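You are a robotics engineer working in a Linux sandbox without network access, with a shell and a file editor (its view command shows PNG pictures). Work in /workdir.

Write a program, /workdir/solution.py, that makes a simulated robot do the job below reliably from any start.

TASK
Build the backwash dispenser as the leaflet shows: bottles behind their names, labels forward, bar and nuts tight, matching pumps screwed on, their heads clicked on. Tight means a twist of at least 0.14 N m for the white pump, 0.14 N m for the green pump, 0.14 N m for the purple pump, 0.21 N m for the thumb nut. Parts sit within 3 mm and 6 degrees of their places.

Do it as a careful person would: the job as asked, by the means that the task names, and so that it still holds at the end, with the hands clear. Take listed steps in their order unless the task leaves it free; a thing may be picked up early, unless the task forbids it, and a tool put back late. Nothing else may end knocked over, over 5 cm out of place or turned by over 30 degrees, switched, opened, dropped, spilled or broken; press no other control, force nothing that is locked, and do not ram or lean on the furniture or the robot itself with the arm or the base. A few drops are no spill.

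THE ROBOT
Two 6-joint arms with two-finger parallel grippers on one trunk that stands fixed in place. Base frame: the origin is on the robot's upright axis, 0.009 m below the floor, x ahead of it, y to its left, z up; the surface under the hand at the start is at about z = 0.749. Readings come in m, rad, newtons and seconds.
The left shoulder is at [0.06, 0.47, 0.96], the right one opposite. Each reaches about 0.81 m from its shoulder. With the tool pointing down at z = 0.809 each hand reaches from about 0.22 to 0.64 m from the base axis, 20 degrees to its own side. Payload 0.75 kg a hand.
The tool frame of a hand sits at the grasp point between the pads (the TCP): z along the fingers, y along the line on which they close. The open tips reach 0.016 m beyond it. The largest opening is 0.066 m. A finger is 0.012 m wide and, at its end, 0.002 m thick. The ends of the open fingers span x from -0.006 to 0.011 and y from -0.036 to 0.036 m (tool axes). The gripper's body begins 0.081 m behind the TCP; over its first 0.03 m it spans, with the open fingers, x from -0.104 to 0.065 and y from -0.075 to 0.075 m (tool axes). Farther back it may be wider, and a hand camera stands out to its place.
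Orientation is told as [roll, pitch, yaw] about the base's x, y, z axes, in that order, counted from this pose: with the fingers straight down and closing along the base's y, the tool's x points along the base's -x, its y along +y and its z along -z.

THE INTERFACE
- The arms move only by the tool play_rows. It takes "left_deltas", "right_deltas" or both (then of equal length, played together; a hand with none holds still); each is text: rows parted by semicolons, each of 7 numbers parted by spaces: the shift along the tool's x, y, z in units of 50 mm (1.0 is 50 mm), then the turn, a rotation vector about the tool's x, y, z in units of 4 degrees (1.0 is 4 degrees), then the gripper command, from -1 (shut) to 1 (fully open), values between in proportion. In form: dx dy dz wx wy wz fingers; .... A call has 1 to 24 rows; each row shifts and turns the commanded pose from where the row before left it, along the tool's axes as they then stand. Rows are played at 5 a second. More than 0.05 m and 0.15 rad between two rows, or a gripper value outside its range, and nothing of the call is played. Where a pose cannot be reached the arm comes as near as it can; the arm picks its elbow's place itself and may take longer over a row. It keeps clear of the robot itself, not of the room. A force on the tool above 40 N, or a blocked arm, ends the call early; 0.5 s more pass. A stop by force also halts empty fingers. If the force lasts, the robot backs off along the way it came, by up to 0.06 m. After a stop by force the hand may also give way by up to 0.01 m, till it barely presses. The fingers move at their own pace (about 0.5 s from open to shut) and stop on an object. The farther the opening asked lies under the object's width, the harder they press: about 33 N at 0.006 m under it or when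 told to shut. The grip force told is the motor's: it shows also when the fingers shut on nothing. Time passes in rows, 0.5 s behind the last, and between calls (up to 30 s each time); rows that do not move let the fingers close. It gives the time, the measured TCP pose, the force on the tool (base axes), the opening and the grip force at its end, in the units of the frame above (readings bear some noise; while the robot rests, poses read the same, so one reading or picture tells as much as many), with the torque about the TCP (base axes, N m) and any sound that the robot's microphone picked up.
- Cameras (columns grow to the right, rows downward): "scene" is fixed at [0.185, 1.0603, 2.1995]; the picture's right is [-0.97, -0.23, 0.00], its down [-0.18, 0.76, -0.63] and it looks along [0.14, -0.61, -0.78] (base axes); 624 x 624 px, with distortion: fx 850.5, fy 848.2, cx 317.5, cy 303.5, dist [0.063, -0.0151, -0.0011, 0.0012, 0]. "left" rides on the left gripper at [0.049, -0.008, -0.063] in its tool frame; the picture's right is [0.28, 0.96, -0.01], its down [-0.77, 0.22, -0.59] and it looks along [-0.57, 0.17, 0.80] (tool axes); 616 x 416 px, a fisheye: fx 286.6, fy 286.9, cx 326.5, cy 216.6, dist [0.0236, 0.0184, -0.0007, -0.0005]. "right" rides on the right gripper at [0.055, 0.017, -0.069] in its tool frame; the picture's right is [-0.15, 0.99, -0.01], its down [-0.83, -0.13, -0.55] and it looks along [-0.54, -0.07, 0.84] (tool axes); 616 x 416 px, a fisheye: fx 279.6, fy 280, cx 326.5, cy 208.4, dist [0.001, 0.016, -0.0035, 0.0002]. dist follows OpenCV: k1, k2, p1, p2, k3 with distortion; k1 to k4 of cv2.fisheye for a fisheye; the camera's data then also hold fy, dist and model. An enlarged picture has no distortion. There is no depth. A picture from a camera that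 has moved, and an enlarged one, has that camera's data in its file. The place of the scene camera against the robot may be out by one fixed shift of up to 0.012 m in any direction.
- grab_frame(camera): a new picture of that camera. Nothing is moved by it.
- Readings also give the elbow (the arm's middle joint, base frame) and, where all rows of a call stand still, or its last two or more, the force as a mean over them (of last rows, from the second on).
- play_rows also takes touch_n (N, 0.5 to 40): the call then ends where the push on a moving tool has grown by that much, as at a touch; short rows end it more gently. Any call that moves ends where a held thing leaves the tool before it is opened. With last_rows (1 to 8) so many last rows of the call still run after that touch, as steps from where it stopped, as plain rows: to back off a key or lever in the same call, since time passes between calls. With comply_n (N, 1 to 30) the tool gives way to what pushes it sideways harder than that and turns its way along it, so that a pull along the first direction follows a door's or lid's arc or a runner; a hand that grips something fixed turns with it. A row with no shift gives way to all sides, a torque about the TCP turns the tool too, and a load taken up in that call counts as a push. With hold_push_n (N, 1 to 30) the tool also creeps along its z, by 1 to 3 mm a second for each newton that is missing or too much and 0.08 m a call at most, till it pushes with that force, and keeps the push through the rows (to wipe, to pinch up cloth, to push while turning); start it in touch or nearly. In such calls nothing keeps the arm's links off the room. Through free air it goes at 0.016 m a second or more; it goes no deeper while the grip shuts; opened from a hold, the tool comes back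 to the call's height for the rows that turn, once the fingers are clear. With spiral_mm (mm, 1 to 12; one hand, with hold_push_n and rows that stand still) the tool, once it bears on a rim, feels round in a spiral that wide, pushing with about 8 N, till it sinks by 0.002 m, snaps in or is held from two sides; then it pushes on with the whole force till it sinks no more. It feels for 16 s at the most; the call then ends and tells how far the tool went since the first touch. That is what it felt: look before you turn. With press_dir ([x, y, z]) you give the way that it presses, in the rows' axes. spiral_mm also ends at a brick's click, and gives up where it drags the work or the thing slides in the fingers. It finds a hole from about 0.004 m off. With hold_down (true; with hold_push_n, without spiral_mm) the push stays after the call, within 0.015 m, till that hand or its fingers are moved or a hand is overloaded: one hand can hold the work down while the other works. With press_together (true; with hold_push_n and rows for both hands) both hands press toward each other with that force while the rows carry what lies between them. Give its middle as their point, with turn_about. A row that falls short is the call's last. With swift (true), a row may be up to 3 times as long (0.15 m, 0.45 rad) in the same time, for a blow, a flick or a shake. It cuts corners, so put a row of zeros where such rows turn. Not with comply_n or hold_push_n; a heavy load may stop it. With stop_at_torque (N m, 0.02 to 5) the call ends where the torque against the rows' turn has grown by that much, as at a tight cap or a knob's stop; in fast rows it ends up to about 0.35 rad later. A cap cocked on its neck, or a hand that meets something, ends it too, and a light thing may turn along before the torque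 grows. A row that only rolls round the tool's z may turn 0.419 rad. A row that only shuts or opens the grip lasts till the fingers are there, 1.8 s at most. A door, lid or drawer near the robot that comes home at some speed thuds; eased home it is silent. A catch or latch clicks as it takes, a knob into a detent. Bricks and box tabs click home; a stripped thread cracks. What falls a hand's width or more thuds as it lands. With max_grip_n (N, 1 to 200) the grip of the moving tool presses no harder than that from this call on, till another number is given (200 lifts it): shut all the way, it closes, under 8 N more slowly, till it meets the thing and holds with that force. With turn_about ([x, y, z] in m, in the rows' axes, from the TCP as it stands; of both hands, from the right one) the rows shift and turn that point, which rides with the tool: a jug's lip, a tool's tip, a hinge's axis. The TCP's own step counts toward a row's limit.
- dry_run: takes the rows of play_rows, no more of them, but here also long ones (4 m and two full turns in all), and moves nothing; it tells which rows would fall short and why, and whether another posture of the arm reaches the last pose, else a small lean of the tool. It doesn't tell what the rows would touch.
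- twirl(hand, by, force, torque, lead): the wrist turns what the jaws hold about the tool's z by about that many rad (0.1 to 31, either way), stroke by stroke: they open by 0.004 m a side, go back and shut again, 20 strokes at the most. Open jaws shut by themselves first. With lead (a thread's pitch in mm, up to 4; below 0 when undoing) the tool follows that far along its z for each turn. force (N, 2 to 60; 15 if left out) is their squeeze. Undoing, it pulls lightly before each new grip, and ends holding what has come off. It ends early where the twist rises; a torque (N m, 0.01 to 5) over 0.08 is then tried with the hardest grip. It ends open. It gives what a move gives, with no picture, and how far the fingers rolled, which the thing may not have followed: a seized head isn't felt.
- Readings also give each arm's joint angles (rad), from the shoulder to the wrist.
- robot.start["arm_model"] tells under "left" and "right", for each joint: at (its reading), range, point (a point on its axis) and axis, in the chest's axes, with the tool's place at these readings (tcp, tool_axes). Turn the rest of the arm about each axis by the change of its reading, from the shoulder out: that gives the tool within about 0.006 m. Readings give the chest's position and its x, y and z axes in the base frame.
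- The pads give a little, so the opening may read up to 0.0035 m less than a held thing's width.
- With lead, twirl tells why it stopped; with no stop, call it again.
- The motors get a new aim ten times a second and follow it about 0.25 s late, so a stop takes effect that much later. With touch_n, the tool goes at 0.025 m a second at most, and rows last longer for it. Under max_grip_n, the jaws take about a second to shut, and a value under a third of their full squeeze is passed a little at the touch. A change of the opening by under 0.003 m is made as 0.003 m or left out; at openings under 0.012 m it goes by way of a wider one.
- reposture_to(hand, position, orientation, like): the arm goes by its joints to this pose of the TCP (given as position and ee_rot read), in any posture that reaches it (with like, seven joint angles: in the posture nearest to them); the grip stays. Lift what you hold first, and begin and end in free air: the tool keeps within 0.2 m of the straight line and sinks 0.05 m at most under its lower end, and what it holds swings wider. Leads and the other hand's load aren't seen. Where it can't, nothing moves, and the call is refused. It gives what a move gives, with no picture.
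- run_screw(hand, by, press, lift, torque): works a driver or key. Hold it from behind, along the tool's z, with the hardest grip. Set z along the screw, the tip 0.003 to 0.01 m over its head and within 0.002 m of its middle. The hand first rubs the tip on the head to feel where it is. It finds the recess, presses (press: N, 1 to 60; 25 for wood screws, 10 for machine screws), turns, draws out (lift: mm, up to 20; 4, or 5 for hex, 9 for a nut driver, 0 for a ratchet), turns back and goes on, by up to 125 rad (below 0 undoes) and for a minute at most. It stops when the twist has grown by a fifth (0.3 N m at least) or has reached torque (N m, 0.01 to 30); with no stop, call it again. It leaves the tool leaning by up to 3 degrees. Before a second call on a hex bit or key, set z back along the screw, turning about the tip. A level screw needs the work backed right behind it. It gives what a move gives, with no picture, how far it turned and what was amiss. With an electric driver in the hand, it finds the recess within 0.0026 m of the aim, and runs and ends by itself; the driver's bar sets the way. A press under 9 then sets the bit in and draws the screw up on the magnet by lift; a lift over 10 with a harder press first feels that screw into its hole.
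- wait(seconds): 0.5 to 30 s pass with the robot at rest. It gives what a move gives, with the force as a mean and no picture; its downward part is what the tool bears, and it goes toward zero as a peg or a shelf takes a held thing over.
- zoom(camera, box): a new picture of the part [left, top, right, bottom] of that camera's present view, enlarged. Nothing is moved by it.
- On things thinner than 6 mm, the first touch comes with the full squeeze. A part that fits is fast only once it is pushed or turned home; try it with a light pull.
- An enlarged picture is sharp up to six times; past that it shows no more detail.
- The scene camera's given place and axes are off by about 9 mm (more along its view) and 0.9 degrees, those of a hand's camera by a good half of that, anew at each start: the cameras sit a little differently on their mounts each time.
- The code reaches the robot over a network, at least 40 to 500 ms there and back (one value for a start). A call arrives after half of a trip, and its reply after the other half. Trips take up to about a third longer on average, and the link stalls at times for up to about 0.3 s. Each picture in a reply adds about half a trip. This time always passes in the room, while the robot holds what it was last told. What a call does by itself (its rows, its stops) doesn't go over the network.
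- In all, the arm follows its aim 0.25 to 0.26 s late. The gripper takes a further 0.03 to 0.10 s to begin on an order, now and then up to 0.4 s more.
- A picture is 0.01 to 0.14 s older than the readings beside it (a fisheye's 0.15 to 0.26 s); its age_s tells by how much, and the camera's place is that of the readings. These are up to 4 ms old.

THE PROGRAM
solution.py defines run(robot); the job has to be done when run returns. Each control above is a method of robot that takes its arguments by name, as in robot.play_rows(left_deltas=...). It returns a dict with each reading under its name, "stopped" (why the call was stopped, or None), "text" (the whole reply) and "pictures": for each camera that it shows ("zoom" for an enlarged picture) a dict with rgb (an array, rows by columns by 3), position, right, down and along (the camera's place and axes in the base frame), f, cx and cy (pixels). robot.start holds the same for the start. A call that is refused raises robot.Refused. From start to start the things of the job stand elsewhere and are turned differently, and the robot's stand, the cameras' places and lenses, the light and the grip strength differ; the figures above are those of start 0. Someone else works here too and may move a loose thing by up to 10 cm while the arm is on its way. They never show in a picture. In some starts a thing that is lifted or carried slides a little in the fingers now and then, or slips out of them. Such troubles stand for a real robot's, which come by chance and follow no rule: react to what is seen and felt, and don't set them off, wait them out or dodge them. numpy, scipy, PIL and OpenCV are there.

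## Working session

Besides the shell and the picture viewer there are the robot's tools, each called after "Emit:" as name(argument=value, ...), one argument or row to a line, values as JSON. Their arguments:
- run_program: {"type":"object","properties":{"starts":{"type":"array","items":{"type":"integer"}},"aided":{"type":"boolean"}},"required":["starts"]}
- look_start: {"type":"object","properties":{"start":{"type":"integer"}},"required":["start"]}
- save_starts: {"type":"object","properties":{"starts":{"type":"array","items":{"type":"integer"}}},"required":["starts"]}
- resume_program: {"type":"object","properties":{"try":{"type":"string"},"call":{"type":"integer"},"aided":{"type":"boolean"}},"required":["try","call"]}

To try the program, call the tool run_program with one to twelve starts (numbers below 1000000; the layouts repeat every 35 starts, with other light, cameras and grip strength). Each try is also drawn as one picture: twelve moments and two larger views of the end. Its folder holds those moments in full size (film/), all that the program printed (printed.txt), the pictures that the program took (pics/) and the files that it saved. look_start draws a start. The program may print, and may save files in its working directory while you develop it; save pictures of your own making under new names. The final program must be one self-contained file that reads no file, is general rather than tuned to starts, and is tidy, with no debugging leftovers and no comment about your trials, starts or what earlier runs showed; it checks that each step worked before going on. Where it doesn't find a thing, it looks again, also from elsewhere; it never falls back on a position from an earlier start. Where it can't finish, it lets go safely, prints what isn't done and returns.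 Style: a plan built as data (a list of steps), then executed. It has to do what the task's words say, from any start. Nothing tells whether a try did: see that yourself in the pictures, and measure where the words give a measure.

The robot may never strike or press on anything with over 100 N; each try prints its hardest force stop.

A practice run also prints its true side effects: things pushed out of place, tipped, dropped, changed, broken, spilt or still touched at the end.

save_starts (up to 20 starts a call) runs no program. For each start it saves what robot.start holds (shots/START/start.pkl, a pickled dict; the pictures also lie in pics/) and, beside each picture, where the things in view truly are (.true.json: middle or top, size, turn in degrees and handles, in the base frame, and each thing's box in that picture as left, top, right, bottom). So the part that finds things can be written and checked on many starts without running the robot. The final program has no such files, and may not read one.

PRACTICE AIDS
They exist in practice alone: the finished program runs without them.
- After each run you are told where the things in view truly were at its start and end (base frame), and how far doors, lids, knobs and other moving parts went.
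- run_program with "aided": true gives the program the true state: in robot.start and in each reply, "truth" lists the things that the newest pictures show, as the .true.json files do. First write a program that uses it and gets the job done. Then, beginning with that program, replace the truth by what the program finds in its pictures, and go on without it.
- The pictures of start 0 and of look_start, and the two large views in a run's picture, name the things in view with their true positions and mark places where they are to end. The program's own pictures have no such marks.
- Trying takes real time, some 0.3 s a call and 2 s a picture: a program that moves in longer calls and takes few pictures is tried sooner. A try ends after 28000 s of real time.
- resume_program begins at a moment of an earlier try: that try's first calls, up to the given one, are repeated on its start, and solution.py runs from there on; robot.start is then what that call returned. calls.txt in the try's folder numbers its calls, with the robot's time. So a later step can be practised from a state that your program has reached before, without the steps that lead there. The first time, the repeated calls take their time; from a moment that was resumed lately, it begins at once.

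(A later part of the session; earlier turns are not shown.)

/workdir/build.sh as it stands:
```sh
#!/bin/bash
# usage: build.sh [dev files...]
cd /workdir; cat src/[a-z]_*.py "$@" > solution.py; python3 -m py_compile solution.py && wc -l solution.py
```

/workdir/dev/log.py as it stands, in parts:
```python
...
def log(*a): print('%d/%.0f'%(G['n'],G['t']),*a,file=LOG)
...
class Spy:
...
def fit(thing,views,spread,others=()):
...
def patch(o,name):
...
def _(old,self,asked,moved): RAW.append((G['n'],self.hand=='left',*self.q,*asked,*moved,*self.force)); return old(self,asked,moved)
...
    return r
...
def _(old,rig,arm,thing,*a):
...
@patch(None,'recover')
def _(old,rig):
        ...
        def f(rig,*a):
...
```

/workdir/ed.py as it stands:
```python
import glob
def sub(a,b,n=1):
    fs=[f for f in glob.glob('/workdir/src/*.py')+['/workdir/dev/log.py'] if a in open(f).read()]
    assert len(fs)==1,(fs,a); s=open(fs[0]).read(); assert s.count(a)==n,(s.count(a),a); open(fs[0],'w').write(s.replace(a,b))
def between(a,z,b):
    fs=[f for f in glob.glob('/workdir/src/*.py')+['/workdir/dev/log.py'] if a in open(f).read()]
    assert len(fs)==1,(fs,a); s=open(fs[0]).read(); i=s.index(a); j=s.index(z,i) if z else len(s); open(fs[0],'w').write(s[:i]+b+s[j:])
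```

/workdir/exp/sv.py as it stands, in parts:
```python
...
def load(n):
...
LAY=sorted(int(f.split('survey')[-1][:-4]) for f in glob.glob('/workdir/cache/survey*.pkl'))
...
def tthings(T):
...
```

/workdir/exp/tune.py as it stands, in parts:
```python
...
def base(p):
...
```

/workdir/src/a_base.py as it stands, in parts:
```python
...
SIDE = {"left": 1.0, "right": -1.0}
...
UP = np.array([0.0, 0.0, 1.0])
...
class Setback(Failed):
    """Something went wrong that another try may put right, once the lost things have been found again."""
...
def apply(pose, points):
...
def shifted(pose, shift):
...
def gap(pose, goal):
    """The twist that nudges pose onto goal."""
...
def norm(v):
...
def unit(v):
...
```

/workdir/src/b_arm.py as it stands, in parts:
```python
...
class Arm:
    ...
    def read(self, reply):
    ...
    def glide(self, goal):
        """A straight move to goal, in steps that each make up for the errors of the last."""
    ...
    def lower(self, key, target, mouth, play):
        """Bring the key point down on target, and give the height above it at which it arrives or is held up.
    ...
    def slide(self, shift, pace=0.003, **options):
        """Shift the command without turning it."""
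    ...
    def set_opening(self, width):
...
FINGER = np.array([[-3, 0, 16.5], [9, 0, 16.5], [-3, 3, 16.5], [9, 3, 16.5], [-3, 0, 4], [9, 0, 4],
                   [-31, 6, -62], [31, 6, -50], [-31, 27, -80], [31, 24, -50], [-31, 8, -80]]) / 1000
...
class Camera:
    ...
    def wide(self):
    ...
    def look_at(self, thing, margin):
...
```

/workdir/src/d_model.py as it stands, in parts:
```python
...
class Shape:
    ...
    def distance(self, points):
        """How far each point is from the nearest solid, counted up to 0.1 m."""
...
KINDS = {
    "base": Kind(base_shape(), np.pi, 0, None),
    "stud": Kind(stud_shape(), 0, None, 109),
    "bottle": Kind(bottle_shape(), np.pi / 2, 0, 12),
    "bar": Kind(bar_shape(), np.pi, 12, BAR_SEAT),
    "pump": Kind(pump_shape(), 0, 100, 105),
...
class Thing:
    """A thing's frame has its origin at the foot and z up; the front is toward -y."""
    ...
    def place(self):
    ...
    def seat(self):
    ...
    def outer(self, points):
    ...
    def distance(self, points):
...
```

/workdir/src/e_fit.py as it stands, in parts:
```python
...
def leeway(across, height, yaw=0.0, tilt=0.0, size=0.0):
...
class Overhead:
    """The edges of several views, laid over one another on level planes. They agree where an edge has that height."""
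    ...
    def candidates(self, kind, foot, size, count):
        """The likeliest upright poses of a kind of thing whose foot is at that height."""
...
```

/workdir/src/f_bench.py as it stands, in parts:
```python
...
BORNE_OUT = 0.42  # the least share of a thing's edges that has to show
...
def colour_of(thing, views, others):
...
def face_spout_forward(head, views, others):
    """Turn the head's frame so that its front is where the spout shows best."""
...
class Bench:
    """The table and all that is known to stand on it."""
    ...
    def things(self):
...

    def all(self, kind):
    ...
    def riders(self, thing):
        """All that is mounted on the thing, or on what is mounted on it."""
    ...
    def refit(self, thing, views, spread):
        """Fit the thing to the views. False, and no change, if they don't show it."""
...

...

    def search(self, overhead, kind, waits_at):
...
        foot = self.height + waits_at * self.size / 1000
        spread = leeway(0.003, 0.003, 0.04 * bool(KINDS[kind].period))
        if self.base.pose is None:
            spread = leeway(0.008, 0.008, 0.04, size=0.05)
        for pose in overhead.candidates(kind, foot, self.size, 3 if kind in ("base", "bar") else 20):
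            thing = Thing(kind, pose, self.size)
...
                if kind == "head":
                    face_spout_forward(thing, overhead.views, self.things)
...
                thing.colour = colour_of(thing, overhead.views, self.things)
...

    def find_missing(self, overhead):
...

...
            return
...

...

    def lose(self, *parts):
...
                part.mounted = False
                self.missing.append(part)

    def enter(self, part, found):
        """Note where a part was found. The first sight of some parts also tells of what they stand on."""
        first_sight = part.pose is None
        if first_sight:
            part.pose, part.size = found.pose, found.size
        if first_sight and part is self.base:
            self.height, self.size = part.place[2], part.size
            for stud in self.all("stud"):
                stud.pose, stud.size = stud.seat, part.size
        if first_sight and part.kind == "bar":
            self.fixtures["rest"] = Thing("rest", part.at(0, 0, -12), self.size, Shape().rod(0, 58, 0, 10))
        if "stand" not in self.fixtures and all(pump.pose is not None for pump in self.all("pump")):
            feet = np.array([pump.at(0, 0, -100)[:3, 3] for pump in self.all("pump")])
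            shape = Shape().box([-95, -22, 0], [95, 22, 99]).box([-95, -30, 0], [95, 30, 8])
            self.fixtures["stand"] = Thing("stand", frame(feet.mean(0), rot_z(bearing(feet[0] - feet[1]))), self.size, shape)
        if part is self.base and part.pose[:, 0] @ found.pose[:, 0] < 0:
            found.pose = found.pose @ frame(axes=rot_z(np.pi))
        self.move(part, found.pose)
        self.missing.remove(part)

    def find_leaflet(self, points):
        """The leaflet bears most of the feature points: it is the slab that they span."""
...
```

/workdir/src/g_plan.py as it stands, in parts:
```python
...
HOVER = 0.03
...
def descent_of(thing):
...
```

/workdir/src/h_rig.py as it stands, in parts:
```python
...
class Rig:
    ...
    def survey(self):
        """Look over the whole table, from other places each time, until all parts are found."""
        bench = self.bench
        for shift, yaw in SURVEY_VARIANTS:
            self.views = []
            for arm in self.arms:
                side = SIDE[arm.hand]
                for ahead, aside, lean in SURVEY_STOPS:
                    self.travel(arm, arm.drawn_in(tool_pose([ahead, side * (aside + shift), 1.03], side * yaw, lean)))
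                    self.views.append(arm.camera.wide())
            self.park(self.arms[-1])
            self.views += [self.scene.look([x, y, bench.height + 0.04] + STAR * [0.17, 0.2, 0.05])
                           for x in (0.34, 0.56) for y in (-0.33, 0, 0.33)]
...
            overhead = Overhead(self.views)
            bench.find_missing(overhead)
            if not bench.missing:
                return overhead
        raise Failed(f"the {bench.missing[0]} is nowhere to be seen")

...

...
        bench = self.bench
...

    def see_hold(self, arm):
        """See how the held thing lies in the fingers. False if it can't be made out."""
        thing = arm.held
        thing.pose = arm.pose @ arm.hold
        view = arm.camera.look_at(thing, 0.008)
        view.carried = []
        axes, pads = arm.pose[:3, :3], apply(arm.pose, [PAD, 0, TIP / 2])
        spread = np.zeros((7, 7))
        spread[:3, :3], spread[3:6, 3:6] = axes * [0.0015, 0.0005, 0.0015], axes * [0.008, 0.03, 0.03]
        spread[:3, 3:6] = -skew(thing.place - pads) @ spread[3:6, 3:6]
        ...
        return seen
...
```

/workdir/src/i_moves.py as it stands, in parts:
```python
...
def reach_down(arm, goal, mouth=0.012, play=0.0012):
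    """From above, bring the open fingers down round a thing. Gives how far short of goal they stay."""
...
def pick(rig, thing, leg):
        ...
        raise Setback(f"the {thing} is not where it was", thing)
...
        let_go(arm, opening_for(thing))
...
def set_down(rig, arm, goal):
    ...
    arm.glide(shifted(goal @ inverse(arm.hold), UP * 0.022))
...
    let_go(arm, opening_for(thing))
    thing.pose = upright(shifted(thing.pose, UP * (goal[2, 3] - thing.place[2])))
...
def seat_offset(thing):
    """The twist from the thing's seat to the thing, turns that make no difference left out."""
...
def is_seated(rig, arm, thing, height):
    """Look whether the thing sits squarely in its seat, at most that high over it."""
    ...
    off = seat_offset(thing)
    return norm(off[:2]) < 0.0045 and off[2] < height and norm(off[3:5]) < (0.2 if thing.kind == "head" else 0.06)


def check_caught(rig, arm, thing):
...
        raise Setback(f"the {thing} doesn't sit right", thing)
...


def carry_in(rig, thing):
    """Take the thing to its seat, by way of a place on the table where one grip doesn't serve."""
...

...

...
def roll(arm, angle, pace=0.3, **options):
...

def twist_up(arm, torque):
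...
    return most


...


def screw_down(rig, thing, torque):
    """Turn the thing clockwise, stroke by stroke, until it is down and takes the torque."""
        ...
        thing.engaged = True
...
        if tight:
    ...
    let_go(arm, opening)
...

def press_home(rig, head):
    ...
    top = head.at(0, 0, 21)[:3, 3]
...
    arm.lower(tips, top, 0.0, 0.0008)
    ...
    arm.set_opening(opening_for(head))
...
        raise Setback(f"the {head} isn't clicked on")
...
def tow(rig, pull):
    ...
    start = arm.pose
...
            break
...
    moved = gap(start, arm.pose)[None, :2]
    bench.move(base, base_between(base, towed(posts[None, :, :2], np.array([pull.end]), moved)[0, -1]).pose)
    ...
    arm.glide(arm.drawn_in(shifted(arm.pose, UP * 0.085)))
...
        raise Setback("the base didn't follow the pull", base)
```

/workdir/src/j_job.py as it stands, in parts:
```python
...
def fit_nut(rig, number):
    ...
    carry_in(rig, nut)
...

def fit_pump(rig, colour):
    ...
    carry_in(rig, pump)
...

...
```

```bash
cd /workdir && cat > /tmp/e.py <<'EOF'
from ed import *
# towing
between('''    for share in np.linspace(0, 1, int(norm(shift) / 0.04)''','''    moved = gap(start''','''    for _ in range(int(norm(shift) / 0.015) + 8):
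        left = gap(arm.pose, shifted(start, shift))
        if arm.width < 0.004 or norm(left[:2]) < 0.003:
            break
        stride = np.clip((28 - norm(arm.force[:2])) / 1000, 0, min(0.02, norm(left[:2])))
        lift = np.clip((arm.force[2] + 8) / 2000, -0.003, 0.008 + left[2])  # the base jams if it is pressed down
        arm.slide(np.append(stride * unit(left[:2]), lift), pace=0.006)
''')
between('''    views = [arm.camera.wide(), rig.scene.look_at(base, 0.05)]''','''        raise Setback("the base didn't follow''','''    if not rig.spot_base(arm):
''')
sub('''    def see_hold(self''','''    def spot_base(self, arm):
        """See where the base has got to, after it was pulled or twisted."""
        bench = self.bench
        views = [arm.camera.wide(), self.scene.look_at(bench.base, 0.05)]
        return all(bench.refit(bench.base, views, share * leeway(0.008, 0.001, 0.05)) for share in (1, 0.25))

    def see_hold(self''')
between('''@patch(Arm,'step')''','''@patch(None,'recover')''','''@patch(Arm,'slide')
def _(old,self,shift,pace=.003,**k):
    P=self.pose; r=old(self,shift,pace,**k)
    if pace>.005 and self.fingers<-.9 and not self.held: log('   pull',shift*1e3,gap(P,self.pose)[:3]*1e3,'F',self.force,'w%.1f'%(self.width*1e3))
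    return r
@patch(None,'is_home')
def _(old,rig,arm,thing,*a):
    r=old(rig,arm,thing,*a); log('  home',thing,r,seat_offset(thing)*1e3); return r
''')
# screwing
sub('STROKE = 4.8  # rad','''STROKE = 4.75  # rad
WRIST_FRICTION = 0.06  # N m''')
between('''def twist_up(arm, torque):''','''def screw_down''','''def twist_up(arm, torque):
    """Turn on in small steps until the wrist feels the torque or the fingers slip. Gives the most that it felt."""
    felt, most = [0.0], 0.0
    while most < torque and felt[-1] > most - 0.1 and len(felt) < 13 and roll(arm, 0.03):
        felt.append(arm.reply[arm.hand + "_wrist_torque"][2] - WRIST_FRICTION)
        most = max(most, np.mean(felt[-2:]))
    return most


def is_home(rig, arm, thing, slack):
    """Look from two sides, by rolling the upright hand, whether the thing is right down in its seat."""
    views = [arm.camera.look_at(thing, 0.02)]
    roll(arm, 1.6 * np.sign(SIDE[arm.hand] * arm.q[5]), 0.41)
    views.append(arm.camera.look_at(thing, 0.02))
    rig.bench.refit(thing.host, views, leeway(0.0015, 0.0005, 0.003))
    thing.pose = shifted(thing.pose, -0.7 * seat_offset(thing)[:3])
    return rig.bench.refit(thing, views, leeway(0.002, 0.0025, 0.03, 0.02)) and seat_offset(thing)[2] < slack


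''')
sub('''        tight = not roll(arm, STROKE, stop_at_torque=0.12) and twist_up(arm, torque) >= torque''',
'''        tight = not roll(arm, STROKE, 0.2, stop_at_torque=0.12) and twist_up(arm, torque + 0.05) >= torque''')
sub('''    if not (tight and is_seated(rig, arm, thing, 0.0028)):
        raise Setback(f"the {thing} isn't screwed down")''','''    rig.spot_base(arm)
    if not (tight and is_home(rig, arm, thing, 0.003)):
        raise Setback(f"the {thing} isn't screwed down", thing)''')
sub('if not is_seated(rig, arm, head, 0.0015):','if not is_home(rig, arm, head, 0.0018):')
sub('arm.set_opening(0.009)','arm.set_opening(0.013)')
sub('return norm(off[:2]) < 0.003 and off[2] < height','return norm(off[:2]) < 0.0045 and off[2] < height')
between('''def check_caught(''','''def carry_in''','''def check_caught(rig, arm, thing):
    if not is_seated(rig, arm, thing, descent_of(thing).loose + 0.004):
        raise Setback(f"the {thing} doesn't sit right", thing)
    thing.mounted = True


''')
sub('screw_down(rig, nut, 0.34)','screw_down(rig, nut, 0.21)')
sub('screw_down(rig, pump, 0.28)','screw_down(rig, pump, 0.14)')
between('''    def find_missing(self''','''    def enter(''','''    def find_missing(self, overhead):
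        """Where several kinds of thing would fit in one place, the best seen wins."""
        def wanted(kind, colour):
            return [part for part in self.missing if (part.kind, part.colour) == (kind, colour)]

        if self.base in self.missing:
            for _, found in sorted(self.search(overhead, "base", 0), key=lambda entry: -entry[0])[:1]:
                self.enter(self.base, found)
        if self.base in self.missing:
            return
        searches = [(kind, KINDS[kind].waits_at) for kind in KINDS] + [("bar", 0)]
        sightings = [sighting for kind, waits_at in searches if any(part.kind == kind for part in self.missing)
                     for sighting in self.search(overhead, kind, waits_at)]
        for _, found in sorted(sightings, key=lambda entry: -entry[0]):
            if wanted(found.kind, found.colour) and self.has_room_for(found):
                self.enter(wanted(found.kind, found.colour)[0], found)

    def lose(self, *parts):
        """Note that these parts have to be looked for. One that is fast on the base is wherever the base is."""
        for part in (self.base if part.engaged else part for part in parts):
            if part not in self.missing:
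                part.mounted = False
                self.missing.append(part)

''')
between('''    def search(self, overhead''','''    def find_missing''','''    def has_room_for(self, thing):
        return all(other.distance(thing.outer([[0, 0, 0.01]]))[0] > 0.006 for other in self.things)

    def search(self, overhead, kind, waits_at):
        """All things of a kind that stand at that height, clear of the known things, and how well each shows."""
        foot = self.height + waits_at * self.size / 1000
        spread = leeway(0.003, 0.003, 0.04 * bool(KINDS[kind].period))
        if self.base.pose is None:
            spread = leeway(0.008, 0.008, 0.04, size=0.05)
        for pose in overhead.candidates(kind, foot, self.size, 3 if kind in ("base", "bar") else 20):
            thing = Thing(kind, pose, self.size)
            if self.has_room_for(thing) and fit(thing, overhead.views, spread, self.things) > 0.5 * BORNE_OUT:
                if kind == "head":
                    face_spout_forward(thing, overhead.views, self.things)
                support = fit(thing, overhead.views, 0.3 * spread, self.things)
                thing.colour = colour_of(thing, overhead.views, self.things)
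                if support > BORNE_OUT:
                    yield support, thing

''')
sub('''        return [*self.fixtures.values(), *(part for part in self.parts if part.pose is not None and part not in self.missing)]''',
'''        unplaced = self.missing + (self.riders(self.base) if self.base in self.missing else [])
        return [*self.fixtures.values(), *(part for part in self.parts if part not in unplaced)]''')
between('''            bench.lose(*(part for part in bench.parts if part in bench.things''','''            overhead = Overhead''','''            if bench.base.pose is not None:
                bench.confirm(self.views)
''')
sub('''    def lose(self''','''    def confirm(self, views):
        """See which loose parts are still about where they were last seen."""
        for part in self.parts:
            if part.pose is not None and not part.mounted and not part.is_over_seat:
                self.missing = [other for other in self.missing if other is not part]
                spread = leeway(0.008, 0.001, 0.05) if part is self.base else leeway(0.002, 0.001, 0.02)
                if not self.refit(part, views, spread):
                    self.lose(part)

    def lose(self''')
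# picking off the bare table, setting down on something
sub('''    if reach_down(arm, thing.pose @ leg.grip) > 0.004:''','''    goal, foot = thing.pose @ leg.grip, thing.place[2]
    if foot < rig.bench.height + 0.005:
        goal = shifted(goal, UP * max(foot - apply(goal, FINGER[:2])[:, 2].min(), 0))
    if reach_down(arm, goal) > 0.004:''')
sub('''    arm.lower(arm.hold[:3, 3], goal[:3, 3] - 0.001 * UP, 0.0, 0.003)
''','''    if arm.lower(arm.hold[:3, 3], goal[:3, 3] - 0.001 * UP, 0.0, 0.003) > 0.009 and goal is not arm.taken_from:
        arm.glide(shifted(arm.pose, UP * HOVER))
        raise Setback(f"something is in the way of the {thing}", rig.bench.base)
''')
EOF
PYTHONPATH=. python3 /tmp/e.py && ./build.sh dev/log.py && cat > exp/t1.py <<'EOF'
exec(open('/workdir/exp/sv.py').read())
_s=Bench.search
def s2(self,o,k,w):
    r=list(_s(self,o,k,w)); S.extend(r); return r
Bench.search=s2
for n in LAY[int(sys.argv[1])::2]:
    views,T,P=load(n); views=views[-14:]; S=[]
    B=Bench(); B.find_leaflet(P); t=time.time(); B.find_missing(Overhead(views)); TT=tthings(T)
    true=lambda f:any(t.kind==f.kind and norm(t.place-f.place)<.02 for t in TT.values())
    print(n,[str(m) for m in B.missing],all(true(p) for p in B.parts if p.kind!='stud'),' '.join('%s %.2f'%(k,min(s for s,f in S if f.kind==k and true(f))) for k in KINDS if k!='stud'),'FALSE',['%s %.2f'%(f.kind,s) for s,f in S if not true(f)])
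EOF
(python3 exp/t1.py 0 & python3 exp/t1.py 1; wait) 2>&1 | tail -14
```

```text
2344 solution.py
1 [] True base 0.70 bottle 0.55 bar 0.87 pump 0.61 head 0.64 nut 0.72 FALSE ['bar 0.64', 'bar 0.59', 'nut 0.53', 'nut 0.56', 'nut 0.53', 'bar 0.64']
3 [] True base 0.78 bottle 0.62 bar 0.88 pump 0.57 head 0.67 nut 0.71 FALSE ['base 0.43', 'bar 0.70', 'bar 0.59', 'nut 0.54', 'nut 0.49', 'nut 0.46', 'bar 0.70', 'bar 0.56']
5 [] True base 0.62 bottle 0.62 bar 0.73 pump 0.59 head 0.73 nut 0.62 FALSE ['bar 0.59', 'bar 0.48', 'head 0.45', 'head 0.51', 'nut 0.52', 'nut 0.44', 'nut 0.46', 'nut 0.50', 'bar 0.55']
8 [] True base 0.78 bottle 0.60 bar 0.74 pump 0.61 head 0.68 nut 0.74 FALSE ['bar 0.49', 'bar 0.54', 'head 0.43', 'nut 0.50', 'nut 0.49', 'nut 0.48', 'nut 0.43', 'nut 0.43', 'bar 0.53', 'bar 0.50']
10 [] True base 0.82 bottle 0.67 bar 0.45 pump 0.61 head 0.65 nut 0.73 FALSE ['bar 0.60', 'bar 0.56', 'head 0.46', 'nut 0.57', 'nut 0.57', 'nut 0.56', 'nut 0.45', 'bar 0.55']
13 [] True base 0.73 bottle 0.56 bar 0.88 pump 0.56 head 0.61 nut 0.70 FALSE ['bar 0.60', 'bar 0.62', 'head 0.48', 'head 0.43', 'nut 0.59', 'nut 0.54', 'nut 0.55', 'bar 0.62']
0 [] True base 0.82 bottle 0.65 bar 0.58 pump 0.62 head 0.71 nut 0.76 FALSE ['bar 0.58', 'bar 0.57', 'nut 0.54', 'nut 0.51', 'nut 0.50', 'nut 0.47', 'bar 0.44', 'bar 0.44']
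2 [] True base 0.79 bottle 0.59 bar 0.79 pump 0.60 head 0.70 nut 0.73 FALSE ['bar 0.55', 'bar 0.53', 'head 0.49', 'nut 0.54', 'nut 0.52', 'nut 0.52', 'bar 0.55']
4 [] True base 0.77 bottle 0.65 bar 0.81 pump 0.57 head 0.66 nut 0.71 FALSE ['base 0.43', 'base 0.43', 'bar 0.59', 'bar 0.48', 'head 0.45', 'nut 0.45', 'nut 0.55', 'nut 0.58', 'nut 0.51', 'bar 0.59', 'bar 0.49']
6 [] True base 0.69 bottle 0.59 bar 0.85 pump 0.55 head 0.63 nut 0.69 FALSE ['bar 0.66', 'bar 0.58', 'head 0.47', 'nut 0.55', 'nut 0.51', 'nut 0.52', 'bar 0.66', 'bar 0.58']
9 [] True base 0.69 bottle 0.55 bar 0.72 pump 0.57 head 0.74 nut 0.77 FALSE ['base 0.42', 'bar 0.44', 'bar 0.57', 'head 0.42', 'head 0.45', 'head 0.46', 'nut 0.54', 'nut 0.44', 'nut 0.54', 'nut 0.52', 'bar 0.57']
12 [] True base 0.75 bottle 0.58 bar 0.78 pump 0.54 head 0.70 nut 0.71 FALSE ['bar 0.52', 'bar 0.56', 'nut 0.52', 'nut 0.47', 'nut 0.43', 'nut 0.45', 'bar 0.49', 'bar 0.52']
```

```bash
cd /workdir && ls && wc -l src/*.py dev/*.py && cat build.sh && cat src/a_base.py src/b_arm.py
```

```text
__pycache__
build.sh
cache
dev
ed.py
exp
lg
mont.py
pics
runs
shots
slides.py
solution.py
src
start0
sumlog.py
tools_truth.py
v
   173 src/a_base.py
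   363 src/b_arm.py
   141 src/c_calib.py
   185 src/d_model.py
   165 src/e_fit.py
   259 src/f_bench.py
   270 src/g_plan.py
   163 src/h_rig.py
   289 src/i_moves.py
   171 src/j_job.py
    77 dev/common.py
    17 dev/e1.py
    11 dev/e2.py
   165 dev/log.py
    16 dev/ring.py
    24 dev/survey.py
  2489 total
#!/bin/bash
# usage: build.sh [dev files...]
cd /workdir; cat src/[a-z]_*.py "$@" > solution.py; python3 -m py_compile solution.py && wc -l solution.py
"""Build the backwash dispenser: bottles, locking bar, thumb nuts, pumps and pump heads."""
import contextlib
import itertools
from collections import namedtuple
from functools import cached_property

import cv2
import numpy as np
import scipy.sparse as sparse
from scipy import fft, ndimage
from scipy.sparse.csgraph import connected_components
from scipy.spatial.transform import Rotation

cv2.setNumThreads(1)

HANDS = ("left", "right")
SIDE = {"left": 1.0, "right": -1.0}
JOINTS = [0, 1, 3, 4, 5, 6]  # the six real joints among the seven readings
UP = np.array([0.0, 0.0, 1.0])
DOWN = np.diag([-1.0, 1.0, -1.0])  # tool axes with the fingers straight down
STAR = np.vstack([np.eye(3), -np.eye(3)])
FULL_OPENING = 0.066
WRIST = 0.2  # from the grasp point back to the middle of the wrist


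class Failed(Exception):
    """A step did not work, and there is nothing more to try."""


class Setback(Failed):
    """Something went wrong that another try may put right, once the lost things have been found again."""

    def __init__(self, text, *lost):
        super().__init__(text)
        self.lost = lost


# ---------------------------------------------------------------- geometry

def rot(vector):
    return cv2.Rodrigues(np.array(vector, float))[0]


def rotvec(matrix):
    return Rotation.from_matrix(matrix).as_rotvec()


def rot_z(angle):
    c, s = np.cos(angle), np.sin(angle)
    return np.array([[c, -s, 0.0], [s, c, 0.0], [0.0, 0.0, 1.0]])


def frame(position=(0, 0, 0), axes=None):
    pose = np.eye(4)
    pose[:3, 3] = position
    if axes is not None:
        pose[:3, :3] = axes
    return pose


def inverse(pose):
    return frame(-pose[:3, :3].T @ pose[:3, 3], pose[:3, :3].T)


def apply(pose, points):
    return np.asarray(points) @ pose[:3, :3].T + pose[:3, 3]


def shifted(pose, shift):
    return frame(pose[:3, 3] + shift, pose[:3, :3])


def nudged(pose, twist):
    """The pose shifted and turned about its own origin, in the outer axes."""
    return frame(pose[:3, 3] + twist[:3], rot(twist[3:]) @ pose[:3, :3])


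def gap(pose, goal):
    """The twist that nudges pose onto goal."""
    return np.concatenate([goal[:3, 3] - pose[:3, 3], rotvec(goal[:3, :3] @ pose[:3, :3].T)])


def norm(v):
    return np.linalg.norm(v, axis=-1)


def unit(v):
    v = np.asarray(v, float)
    return v / np.maximum(norm(v), 1e-12)[..., None]


def angle_between(a, b):
    return np.arccos(np.clip(np.sum(a * b, -1), -1, 1))


def wrap(angle, period=2 * np.pi):
    return (angle + period / 2) % period - period / 2


def bearing(v):
    return np.arctan2(v[1], v[0])


def heading(angle):
    return np.array([np.cos(angle), np.sin(angle), 0.0])


def yaw_of(pose):
    return bearing(pose[:, 0])


def tilt_of(pose):
    return np.arccos(np.clip(pose[2, 2], -1, 1))


def skew(v):
    s = np.zeros(v.shape[:-1] + (3, 3))
    s[..., 0, 1], s[..., 0, 2], s[..., 1, 2] = -v[..., 2], v[..., 1], -v[..., 0]
    return s - np.swapaxes(s, -1, -2)


def orthonormal(matrix):
    u, _, vt = np.linalg.svd(matrix)
    return u @ vt


def camera_pose(picture):
    axes = np.array([picture["right"], picture["down"], picture["along"]], float).T
    return frame(picture["position"], orthonormal(axes))


class Chain:
    """Kinematics of one arm, from the robot's own arm model."""

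    def __init__(self, start, hand):
        model = start["arm_model"][hand]
        chest = np.array([0.0, 0.0, round(start["chest position"][2], 3)])
        self.at = np.array(model["at"])[JOINTS]
        self.points = np.array(model["point"])[JOINTS] + chest
        self.axes = unit(np.array(model["axis"])[JOINTS])
        self.low, self.high = np.array(model["range"])[JOINTS].T
        self.tool = frame(model["tcp"] + chest, orthonormal(np.array(model["tool_axes"]).T))
        self.shoulder = self.points[1]

    def links(self, q):
        """The tool's pose, and a point on and the direction of each joint's axis."""
        turn, shift = np.eye(3), np.zeros(3)
        points, axes = np.empty((6, 3)), np.empty((6, 3))
        for j, (point, axis) in enumerate(zip(self.points, self.axes)):
            points[j], axes[j] = turn @ point + shift, turn @ axis
            turn = turn @ rot(axis * (q[j] - self.at[j]))
            shift = points[j] - turn @ point
        return frame(shift, turn) @ self.tool, points, axes

    def pose(self, q):
        return self.links(q)[0]

    def jacobian(self, q):
        tool, points, axes = self.links(q)
        return tool, np.vstack([np.cross(axes, tool[:3, 3] - points).T, axes.T])

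    def solve(self, goal, q):
        """The joint angles near q that reach goal, or None."""
        q = np.array(q, float)
        for _ in range(30):
            tool, jacobian = self.jacobian(q)
            error = gap(tool, goal)
            if np.abs(error).max() < 2e-6:
                return q
            step = np.linalg.solve(jacobian.T @ jacobian + 1e-6 * np.eye(6), jacobian.T @ error)
            q += step * min(1.0, 0.6 / np.abs(step).max())
            q[2] = max(q[2], 0.1)
        return None


# ---------------------------------------------------------------- the arms

class Arm:
    """One arm. Poses are true ones: the readings corrected by the calibrated errors."""

    # joint zeros (6), camera shift (3) and turn (3), foot shift (3) and lean (2)
    ERROR_SPREAD = np.array([0.03, 0.015, 0.015, 0.06, 0.06, 0.06] + [0.005] * 3 + [0.006] * 3
                            + [0.004] * 3 + [0.008] * 2)
    LEAST_ELBOW = 0.22
    JOINT_MARGIN = 0.07

    def __init__(self, robot, hand):
        self.robot, self.hand = robot, hand
        self.chain = Chain(robot.start, hand)
        self.shoulder = self.chain.shoulder
        self.errors = np.zeros(len(self.ERROR_SPREAD))
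        self.fingers = 1.0
        self.lead = np.zeros(6)
        self.held, self.hold = None, None  # the thing in the fingers, and its pose in the tool's frame
        self.taken_from = None
        self.read(robot.start)
        self.camera = Camera(robot, hand, self)
        self.told_mount = inverse(self.chain.pose(self.q)) @ self.camera.told
        self.rest = tool_pose([0.17, SIDE[hand] * 0.72, 1.06], SIDE[hand] * 1.1)  # out to the side, in nobody's way

    def read(self, reply):
        hand = self.hand
        q = np.array(reply[hand + "_joint angles"])[JOINTS]
        told = frame(reply[hand + "_position"], Rotation.from_euler("xyz", reply[hand + "_ee_rot"]).as_matrix() @ DOWN)
        tool, jacobian = self.chain.jacobian(q)
        weight = np.array([5.0] * 3 + [1.0] * 3)
        a = jacobian * weight[:, None]
        self.q = q + np.linalg.solve(a.T @ a + np.eye(6), a.T @ (gap(tool, told) * weight))
        self.reply = reply
        self.width = reply[hand + "_gripper_width"]
        self.force = np.array(reply.get(hand + "_mean force", reply[hand + "_contact_force"]))
        return reply

    def foot(self):
        """How the whole arm stands off its nominal place."""
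        origin = frame(self.chain.points[0])
        return nudged(origin, np.append(self.errors[12:], 0.0)) @ inverse(origin)

    def pose_at(self, q):
        return self.foot() @ self.chain.pose(q + self.errors[:6])

    @property
    def pose(self):
        return self.pose_at(self.q)

    @property
    def mount(self):
        return nudged(self.told_mount, self.errors[6:12])

    @property
    def stick(self):
        """How far each joint's aim has to lead before the joint follows."""
        return np.array([0.003, 0.007 + 0.028 * self.distance(self.chain.pose(self.q)[:3, 3]), 0.008, 0.0015, 0.0015, 0.001])

    def distance(self, point):
        return norm(np.asarray(point)[..., :2] - self.shoulder[:2])

    def outward(self, point):
        return bearing(np.asarray(point)[:2] - self.shoulder[:2])

    def strain(self, poses):
        """How ill each of many tool poses suits the arm: 0 at ease, 1 nearly stretched, infinite out of reach."""
        wrist = poses[..., :3, 3] - WRIST * poses[..., :3, 2] - self.shoulder
        stretch, out = norm(wrist), unit(wrist * [1, 1, 0])
        slope = (np.arcsin(wrist[..., 2] / stretch) - np.arccos(np.minimum(stretch / 0.606, 1)))[..., None]
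        forearm = out * np.cos(slope) + UP * np.sin(slope)
        hinge = unit(np.cross(forearm, poses[..., :3, 2]))
        twist, pitch = angle_between(hinge, np.cross(UP, out)), angle_between(forearm, poses[..., :3, 2])
        roll = angle_between(hinge, poses[..., :3, 1])
        reached = (stretch > 0.22) & (stretch < 0.584) & (pitch > 0.2) & (pitch < 2.0) & (twist < 1.5) & (roll < 2.7)
        strain = (np.maximum(stretch - 0.5, 0) / 0.07) ** 2 + 0.02 * roll ** 2 + 0.2 * twist ** 2 / pitch
        return np.where(reached, strain + 2 * np.maximum(0.6 - pitch, 0), np.inf)

    def solve(self, goal, near=None):
        """Joint readings that put the tool at goal, well inside the arm's limits, or None."""
        wrist = goal[:3, 3] - WRIST * goal[:3, 2]
        if not 0.17 < norm(wrist - self.shoulder) < 0.61:
            return None
        if near is None:
            swing = self.outward(wrist)
            roll = wrap(swing - bearing(goal[:, 1]) + np.pi / 2)
            near = np.array([-SIDE[self.hand] * swing, 0.5, 1.1, 0.0, 1.4, -SIDE[self.hand] * roll])
        q = self.chain.solve(inverse(self.foot()) @ goal, near + self.errors[:6])
        if q is None:
            return None
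        q = q - self.errors[:6]
        q[5] = wrap(q[5])
        inside = np.all(q > self.chain.low + self.JOINT_MARGIN) and np.all(q < self.chain.high - self.JOINT_MARGIN)
        return q if inside and q[2] > self.LEAST_ELBOW and q[4] > 0.08 else None

    def drawn_in(self, pose, stretch=0.58):
        """The pose, shifted toward the shoulder as far as it takes to keep the wrist within stretch of it."""
        wrist = pose[:3, 3] - WRIST * pose[:3, 2] - self.shoulder
        excess = norm(wrist[:2]) - np.sqrt(max(stretch ** 2 - wrist[2] ** 2, 0.04))
        return shifted(pose, -max(excess, 0) * unit(wrist * [1, 1, 0]))

    def row(self, step):
        values = np.concatenate([step[:3, 3] / 0.05, np.degrees(rotvec(step[:3, :3])) / 4, [self.fingers]])
        return " ".join("%.5f" % v for v in values)

    def play(self, steps, **options):
        """Play steps given in the tool's frame. True if all of them ran."""
        for first in range(0, len(steps), 24):
            rows = ";".join(self.row(step) for step in steps[first:first + 24])
            reply = self.read(self.robot.play_rows(**{self.hand + "_deltas": rows}, **options))
            if self.held and reply["stopped"]:
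                self.read(self.robot.wait(seconds=1))
            if self.held and self.width < 0.012:
                thing, self.held = self.held, None
                raise Setback(f"the {thing} slipped out of the fingers", thing)
            if reply["stopped"] or "out of reach" in reply["text"]:
                return False
        return True

    def follow(self, poses, rest=0, **options):
        steps = []
        for a, b in zip(poses, poses[1:]):
            twist = gap(a, b)
            count = int(max(norm(twist[:3]) / 0.049, norm(twist[3:]) / 0.148)) + 1
            between = [nudged(a, twist * k / count) for k in range(count + 1)]
            steps += [inverse(c) @ d for c, d in zip(between, between[1:])]
        return self.play(steps + [np.eye(4)] * rest, **options)

    def command(self, turns, **options):
        """Turn the joints' aims through the given offsets, and keep track of how far they lead the joints."""
        before = self.q
        done = self.follow([self.chain.pose(self.q + self.lead + turn) for turn in [0, *turns]], **options)
        self.lead = done * self.lead_after(turns[-1], self.q - before)
        return done

    def lead_after(self, asked, moved):
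        """A joint that has moved is at the limit of its friction, whatever the sums say."""
        lead, limit = self.lead + asked - moved, 0.8 * self.stick * np.sign(moved)
        sure = np.clip(np.abs(moved) / 0.002 - 0.3, 0, 1) * (asked * moved > 0)
        return np.clip(lead + sure * (limit - lead), -self.stick, self.stick)

    def swing(self, route, pace=0.04):
        """Go through a list of joint postures, with a soft start and end."""
        route = np.array([self.q] + list(route))
        fine = np.vstack([np.linspace(a, b, 16, endpoint=False) for a, b in zip(route, route[1:])] + [route[-1:]])
        poses = [self.pose_at(q) for q in fine]
        twists = np.array([gap(a, b) for a, b in zip(poses, poses[1:])])
        rows = np.append(0, np.cumsum(np.maximum(norm(twists[:, :3]) / pace, norm(twists[:, 3:]) / 0.135) + 1e-9))
        speed = np.array([0.3, 0.7] + [1.0] * max(0, int(np.ceil(rows[-1] - 2.3))) + [0.75, 0.4, 0.15])
        marks = np.cumsum(speed) * rows[-1] / speed.sum()
        turns = np.array([np.interp(marks, rows, fine[:, j]) for j in range(6)]).T - self.q
        lead, stick = self.lead, 0.6 * self.stick
        for turn, change in zip(turns, np.diff(turns, axis=0, prepend=0)):
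            lead = np.clip(lead + 2 * change, -stick, stick)
            turn += lead - self.lead
        return self.command(turns, rest=1)

    def step(self, goal, pace=0.008):
        """One short move to goal through free air. Each joint's friction is taken up first."""
        target = self.chain.solve(inverse(self.foot()) @ goal, self.q + self.errors[:6])
        if target is None:
            return False
        turn = target - self.errors[:6] - self.q
        take_up = np.sign(turn) * np.maximum(0.85 * self.stick - np.sign(turn) * self.lead, 0)
        twist = gap(self.pose, goal)
        count = int(max(norm(twist[:3]) / pace, norm(twist[3:]) / 0.1)) + 1
        return self.command([take_up + turn * k / count for k in range(count + 1)])

    def glide(self, goal):
        """A straight move to goal, in steps that each make up for the errors of the last."""
        start = self.pose
        twist = gap(start, goal)
        count = int(norm(twist[:3]) / 0.03) + 1
        for k in range(count):
            if not any(self.step(nudged(start, twist * (k + 1) / count)) for _ in range(2)):
                raise Setback("the hand can't go on")

    def nudge(self, key, shift):
        """A fine shift of the key point, which is given in the tool's frame.

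        Rows that don't turn the tool are followed best, so this finds the one that, after friction, gives the shift.
        """
        tool, jacobian = self.chain.jacobian(self.q)
        by_joints = jacobian[:3] - skew(tool[:3, :3] @ key) @ jacobian[3:]
        by_shift = np.linalg.inv(self.chain.jacobian(self.q + self.lead)[1])[:, :3]
        asked, stick = np.zeros(3), 0.8 * self.stick
        for _ in range(40):
            lead = self.lead + by_shift @ asked
            free = lead - np.clip(lead, np.minimum(-stick, self.lead), np.maximum(stick, self.lead))
            asked += 0.5 * (shift - by_joints @ free) - 0.02 * asked
        return self.slide(asked)

    def lower(self, key, target, mouth, play):
        """Bring the key point down on target, and give the height above it at which it arrives or is held up.

        From the height mouth down, the way is narrow: there the key point has to be within play of the plumb line.
        """
        unmet, waits = 0.0, 0
        off = target - apply(self.pose, key)
        for _ in range(70):
            over = -off[2] - mouth
            if off[2] > -0.0005 or self.force[2] > 10 or unmet > (0.012 if over > 0.005 else 0.006):
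                break
            drop = np.clip(0.35 * over, 0.0015, 0.008) if over > -0.003 else min(0.003, 0.0005 - off[2])
            if 0 < over < 0.004 and norm(off[:2]) > play and waits < 6:
                drop, waits = 0.0002, waits + 1
            self.nudge(key, np.append(0.8 * off[:2], -drop))
            before, off = off, target - apply(self.pose, key)
            sunk = off[2] - before[2]
            unmet = max(unmet + drop - 2 * max(sunk, 0.0), 0.0)
        return -off[2]

    def slide(self, shift, pace=0.003, **options):
        """Shift the command without turning it."""
        before = self.q
        tool, jacobian = self.chain.jacobian(self.q + self.lead)
        count = int(norm(shift) / pace) + 1
        done = self.play([frame(shift @ tool[:3, :3] / count)] * count, **options)
        self.lead = done * self.lead_after(np.linalg.inv(jacobian)[:, :3] @ shift, self.q - before)
        return done

    def set_opening(self, width):
        self.fingers = float(np.clip(2 * width / FULL_OPENING - 1, -1, 1))
        self.play([np.eye(4)] * 3)
        return self.width


def tool_pose(position, yaw, lean=0.0):
    """Fingers down at position, the camera facing along yaw, the fingers leaning that way by lean."""
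    return frame(position, rot_z(yaw) @ rot([0, -lean, 0]) @ DOWN)


# ---------------------------------------------------------------- the cameras

# the corners of one finger in the tool's frame, y counted from its pad
FINGER = np.array([[-3, 0, 16.5], [9, 0, 16.5], [-3, 3, 16.5], [9, 3, 16.5], [-3, 0, 4], [9, 0, 4],
                   [-31, 6, -62], [31, 6, -50], [-31, 27, -80], [31, 24, -50], [-31, 8, -80]]) / 1000


def sample(image, pixels):
    pixels = np.asarray(pixels, np.float32)
    flat = np.clip(pixels.reshape(len(pixels), -1, 2), -10, 2000)
    values = cv2.remap(image, flat, None, cv2.INTER_LINEAR, borderMode=cv2.BORDER_REPLICATE)
    return values.reshape(pixels.shape[:-1] + image.shape[2:])


class View:
    """An undistorted picture and the pose of its camera. A hand's view also knows of the fingers and their load."""

    def __init__(self, rgb, f, centre, pose, arm=None):
        self.rgb, self.f, self.centre, self.pose = rgb, f, centre, pose
        self.tool, self.carried = None, []
        if arm:
            self.tool, self.opening = pose @ inverse(arm.mount), arm.width
            self.carried = [Thing(arm.held.kind, self.tool @ arm.hold, arm.held.size)] if arm.held else []

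    @property
    def eye(self):
        return self.pose[:3, 3]

    def project(self, points):
        p = (np.asarray(points) - self.eye) @ self.pose[:3, :3]
        return p[..., :2] / np.maximum(p[..., 2:], 0.005) * self.f + self.centre

    def rays(self, pixels):
        xy = (np.asarray(pixels) - self.centre) / self.f
        return unit(np.concatenate([xy, np.ones(xy.shape[:-1] + (1,))], -1) @ self.pose[:3, :3].T)

    def on_level(self, pixels, z):
        rays = self.rays(pixels)
        return self.eye + rays * ((z - self.eye[2]) / np.minimum(rays[..., 2:], -0.02))

    @cached_property
    def log(self):
        return np.log(cv2.GaussianBlur(self.rgb.astype(np.float32), (0, 0), 0.8) + 20)

    @cached_property
    def free(self):
        """1 where the picture shows the room, 0 on the camera's own fingers and at the border."""
        free = np.pad(np.ones(np.array(self.rgb.shape[:2]) - 8, np.uint8), 4)
        for side in (-1, 1) if self.tool is not None else ():
            corners = (FINGER + [0, self.opening / 2, 0]) * [1, side, 1]
            cv2.fillConvexPoly(free, cv2.convexHull(self.project(apply(self.tool, corners)).astype(np.int32)), 0)
        return free

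    def sees(self, points, things=()):
        seen = (sample(self.free, self.project(points)) > 0) & ((points - self.eye) @ self.pose[:3, 2] > 0.02)
        for thing in [*things, *self.carried]:
            if seen.any():
                seen[seen] = ~thing.hides(points[seen], self.eye)
        return seen


class Photo(View):
    """A view that a camera has just given. Its pose can be worked out anew as the calibration improves."""

    def __init__(self, camera, picture):
        super().__init__(np.ascontiguousarray(picture["rgb"], np.uint8), picture["f"],
                         np.array([picture["cx"], picture["cy"]]) - 0.5, camera.pose, camera.arm)
        self.camera, self.told, self.q = camera, camera_pose(picture), camera.arm and camera.arm.q
        self.place()

    def place(self):
        arm = self.camera.arm
        if arm:
            self.tool = arm.pose_at(self.q)
            mount = inverse(arm.chain.pose(self.q)) @ self.told
            mount = nudged(arm.told_mount, 0.5 * gap(arm.told_mount, mount))
            self.pose = self.tool @ nudged(mount, arm.errors[6:12])
        else:
            self.pose = nudged(self.told, self.camera.errors)


class Camera:
    ERROR_SPREAD = np.array([0.015] * 3 + [0.015] * 3)

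    def __init__(self, robot, name, arm=None):
        self.robot, self.name, self.arm = robot, name, arm
        picture = robot.start["pictures"][name]
        self.size = np.array(picture["rgb"].shape[1::-1])
        self.focal = np.array([picture["f"], picture.get("fy", picture["f"])])
        self.centre = np.array([picture["cx"], picture["cy"]])
        self.bend = np.array(picture.get("dist", [0.0, 0.0]))[:2]
        self.fisheye = picture.get("model") == "fisheye"
        self.told = camera_pose(picture)
        self.errors = np.zeros(6)

    @property
    def pose(self):
        return self.arm.pose @ self.arm.mount if self.arm else nudged(self.told, self.errors)

    def pixels(self, points):
        """Where points lie in the camera's plain, distorted picture."""
        p = apply(inverse(self.pose), points)
        radius = np.arctan2(norm(p[:, :2]), p[:, 2])
        radius = np.minimum(radius, 1.3) if self.fisheye else np.tan(np.minimum(radius, 0.9))
        radius = radius * (1 + self.bend[0] * radius ** 2 + self.bend[1] * radius ** 4)
        return unit(p[:, :2]) * radius[:, None] * self.focal + self.centre

    def zoom(self, middle, half):
        half = np.clip(half, 40, self.size.min() / 2 - 1)
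        limit = np.minimum(self.size / 2, 235) if self.fisheye else self.size / 2
        middle = np.clip(middle, self.size / 2 - limit + half, self.size / 2 + limit - half)
        box = [int(round(v)) for v in (*(middle - half), *(middle + half))]
        return Photo(self, self.robot.zoom(camera=self.name, box=box)["pictures"]["zoom"])

    def preview(self, tool):
        """A blank view, to tell what would show with the hand at that pose."""
        return View(np.zeros((160, 160, 3), np.uint8), 100, np.array([80, 80]), tool @ self.arm.mount, self.arm)

    def wide(self):
        return self.zoom(self.size / 2, 190 if self.fisheye else 1000)

    def look(self, points):
        """An enlarged picture that takes in the points."""
        pixels = np.clip(self.pixels(points), 0, self.size)
        low, high = pixels.min(0), pixels.max(0)
        return self.zoom((low + high) / 2, (high - low).max() / 2)

    def look_at(self, thing, margin):
        return self.look((thing.outer(thing.shape.points[::3])[:, None] + margin * STAR).reshape(-1, 3))
```

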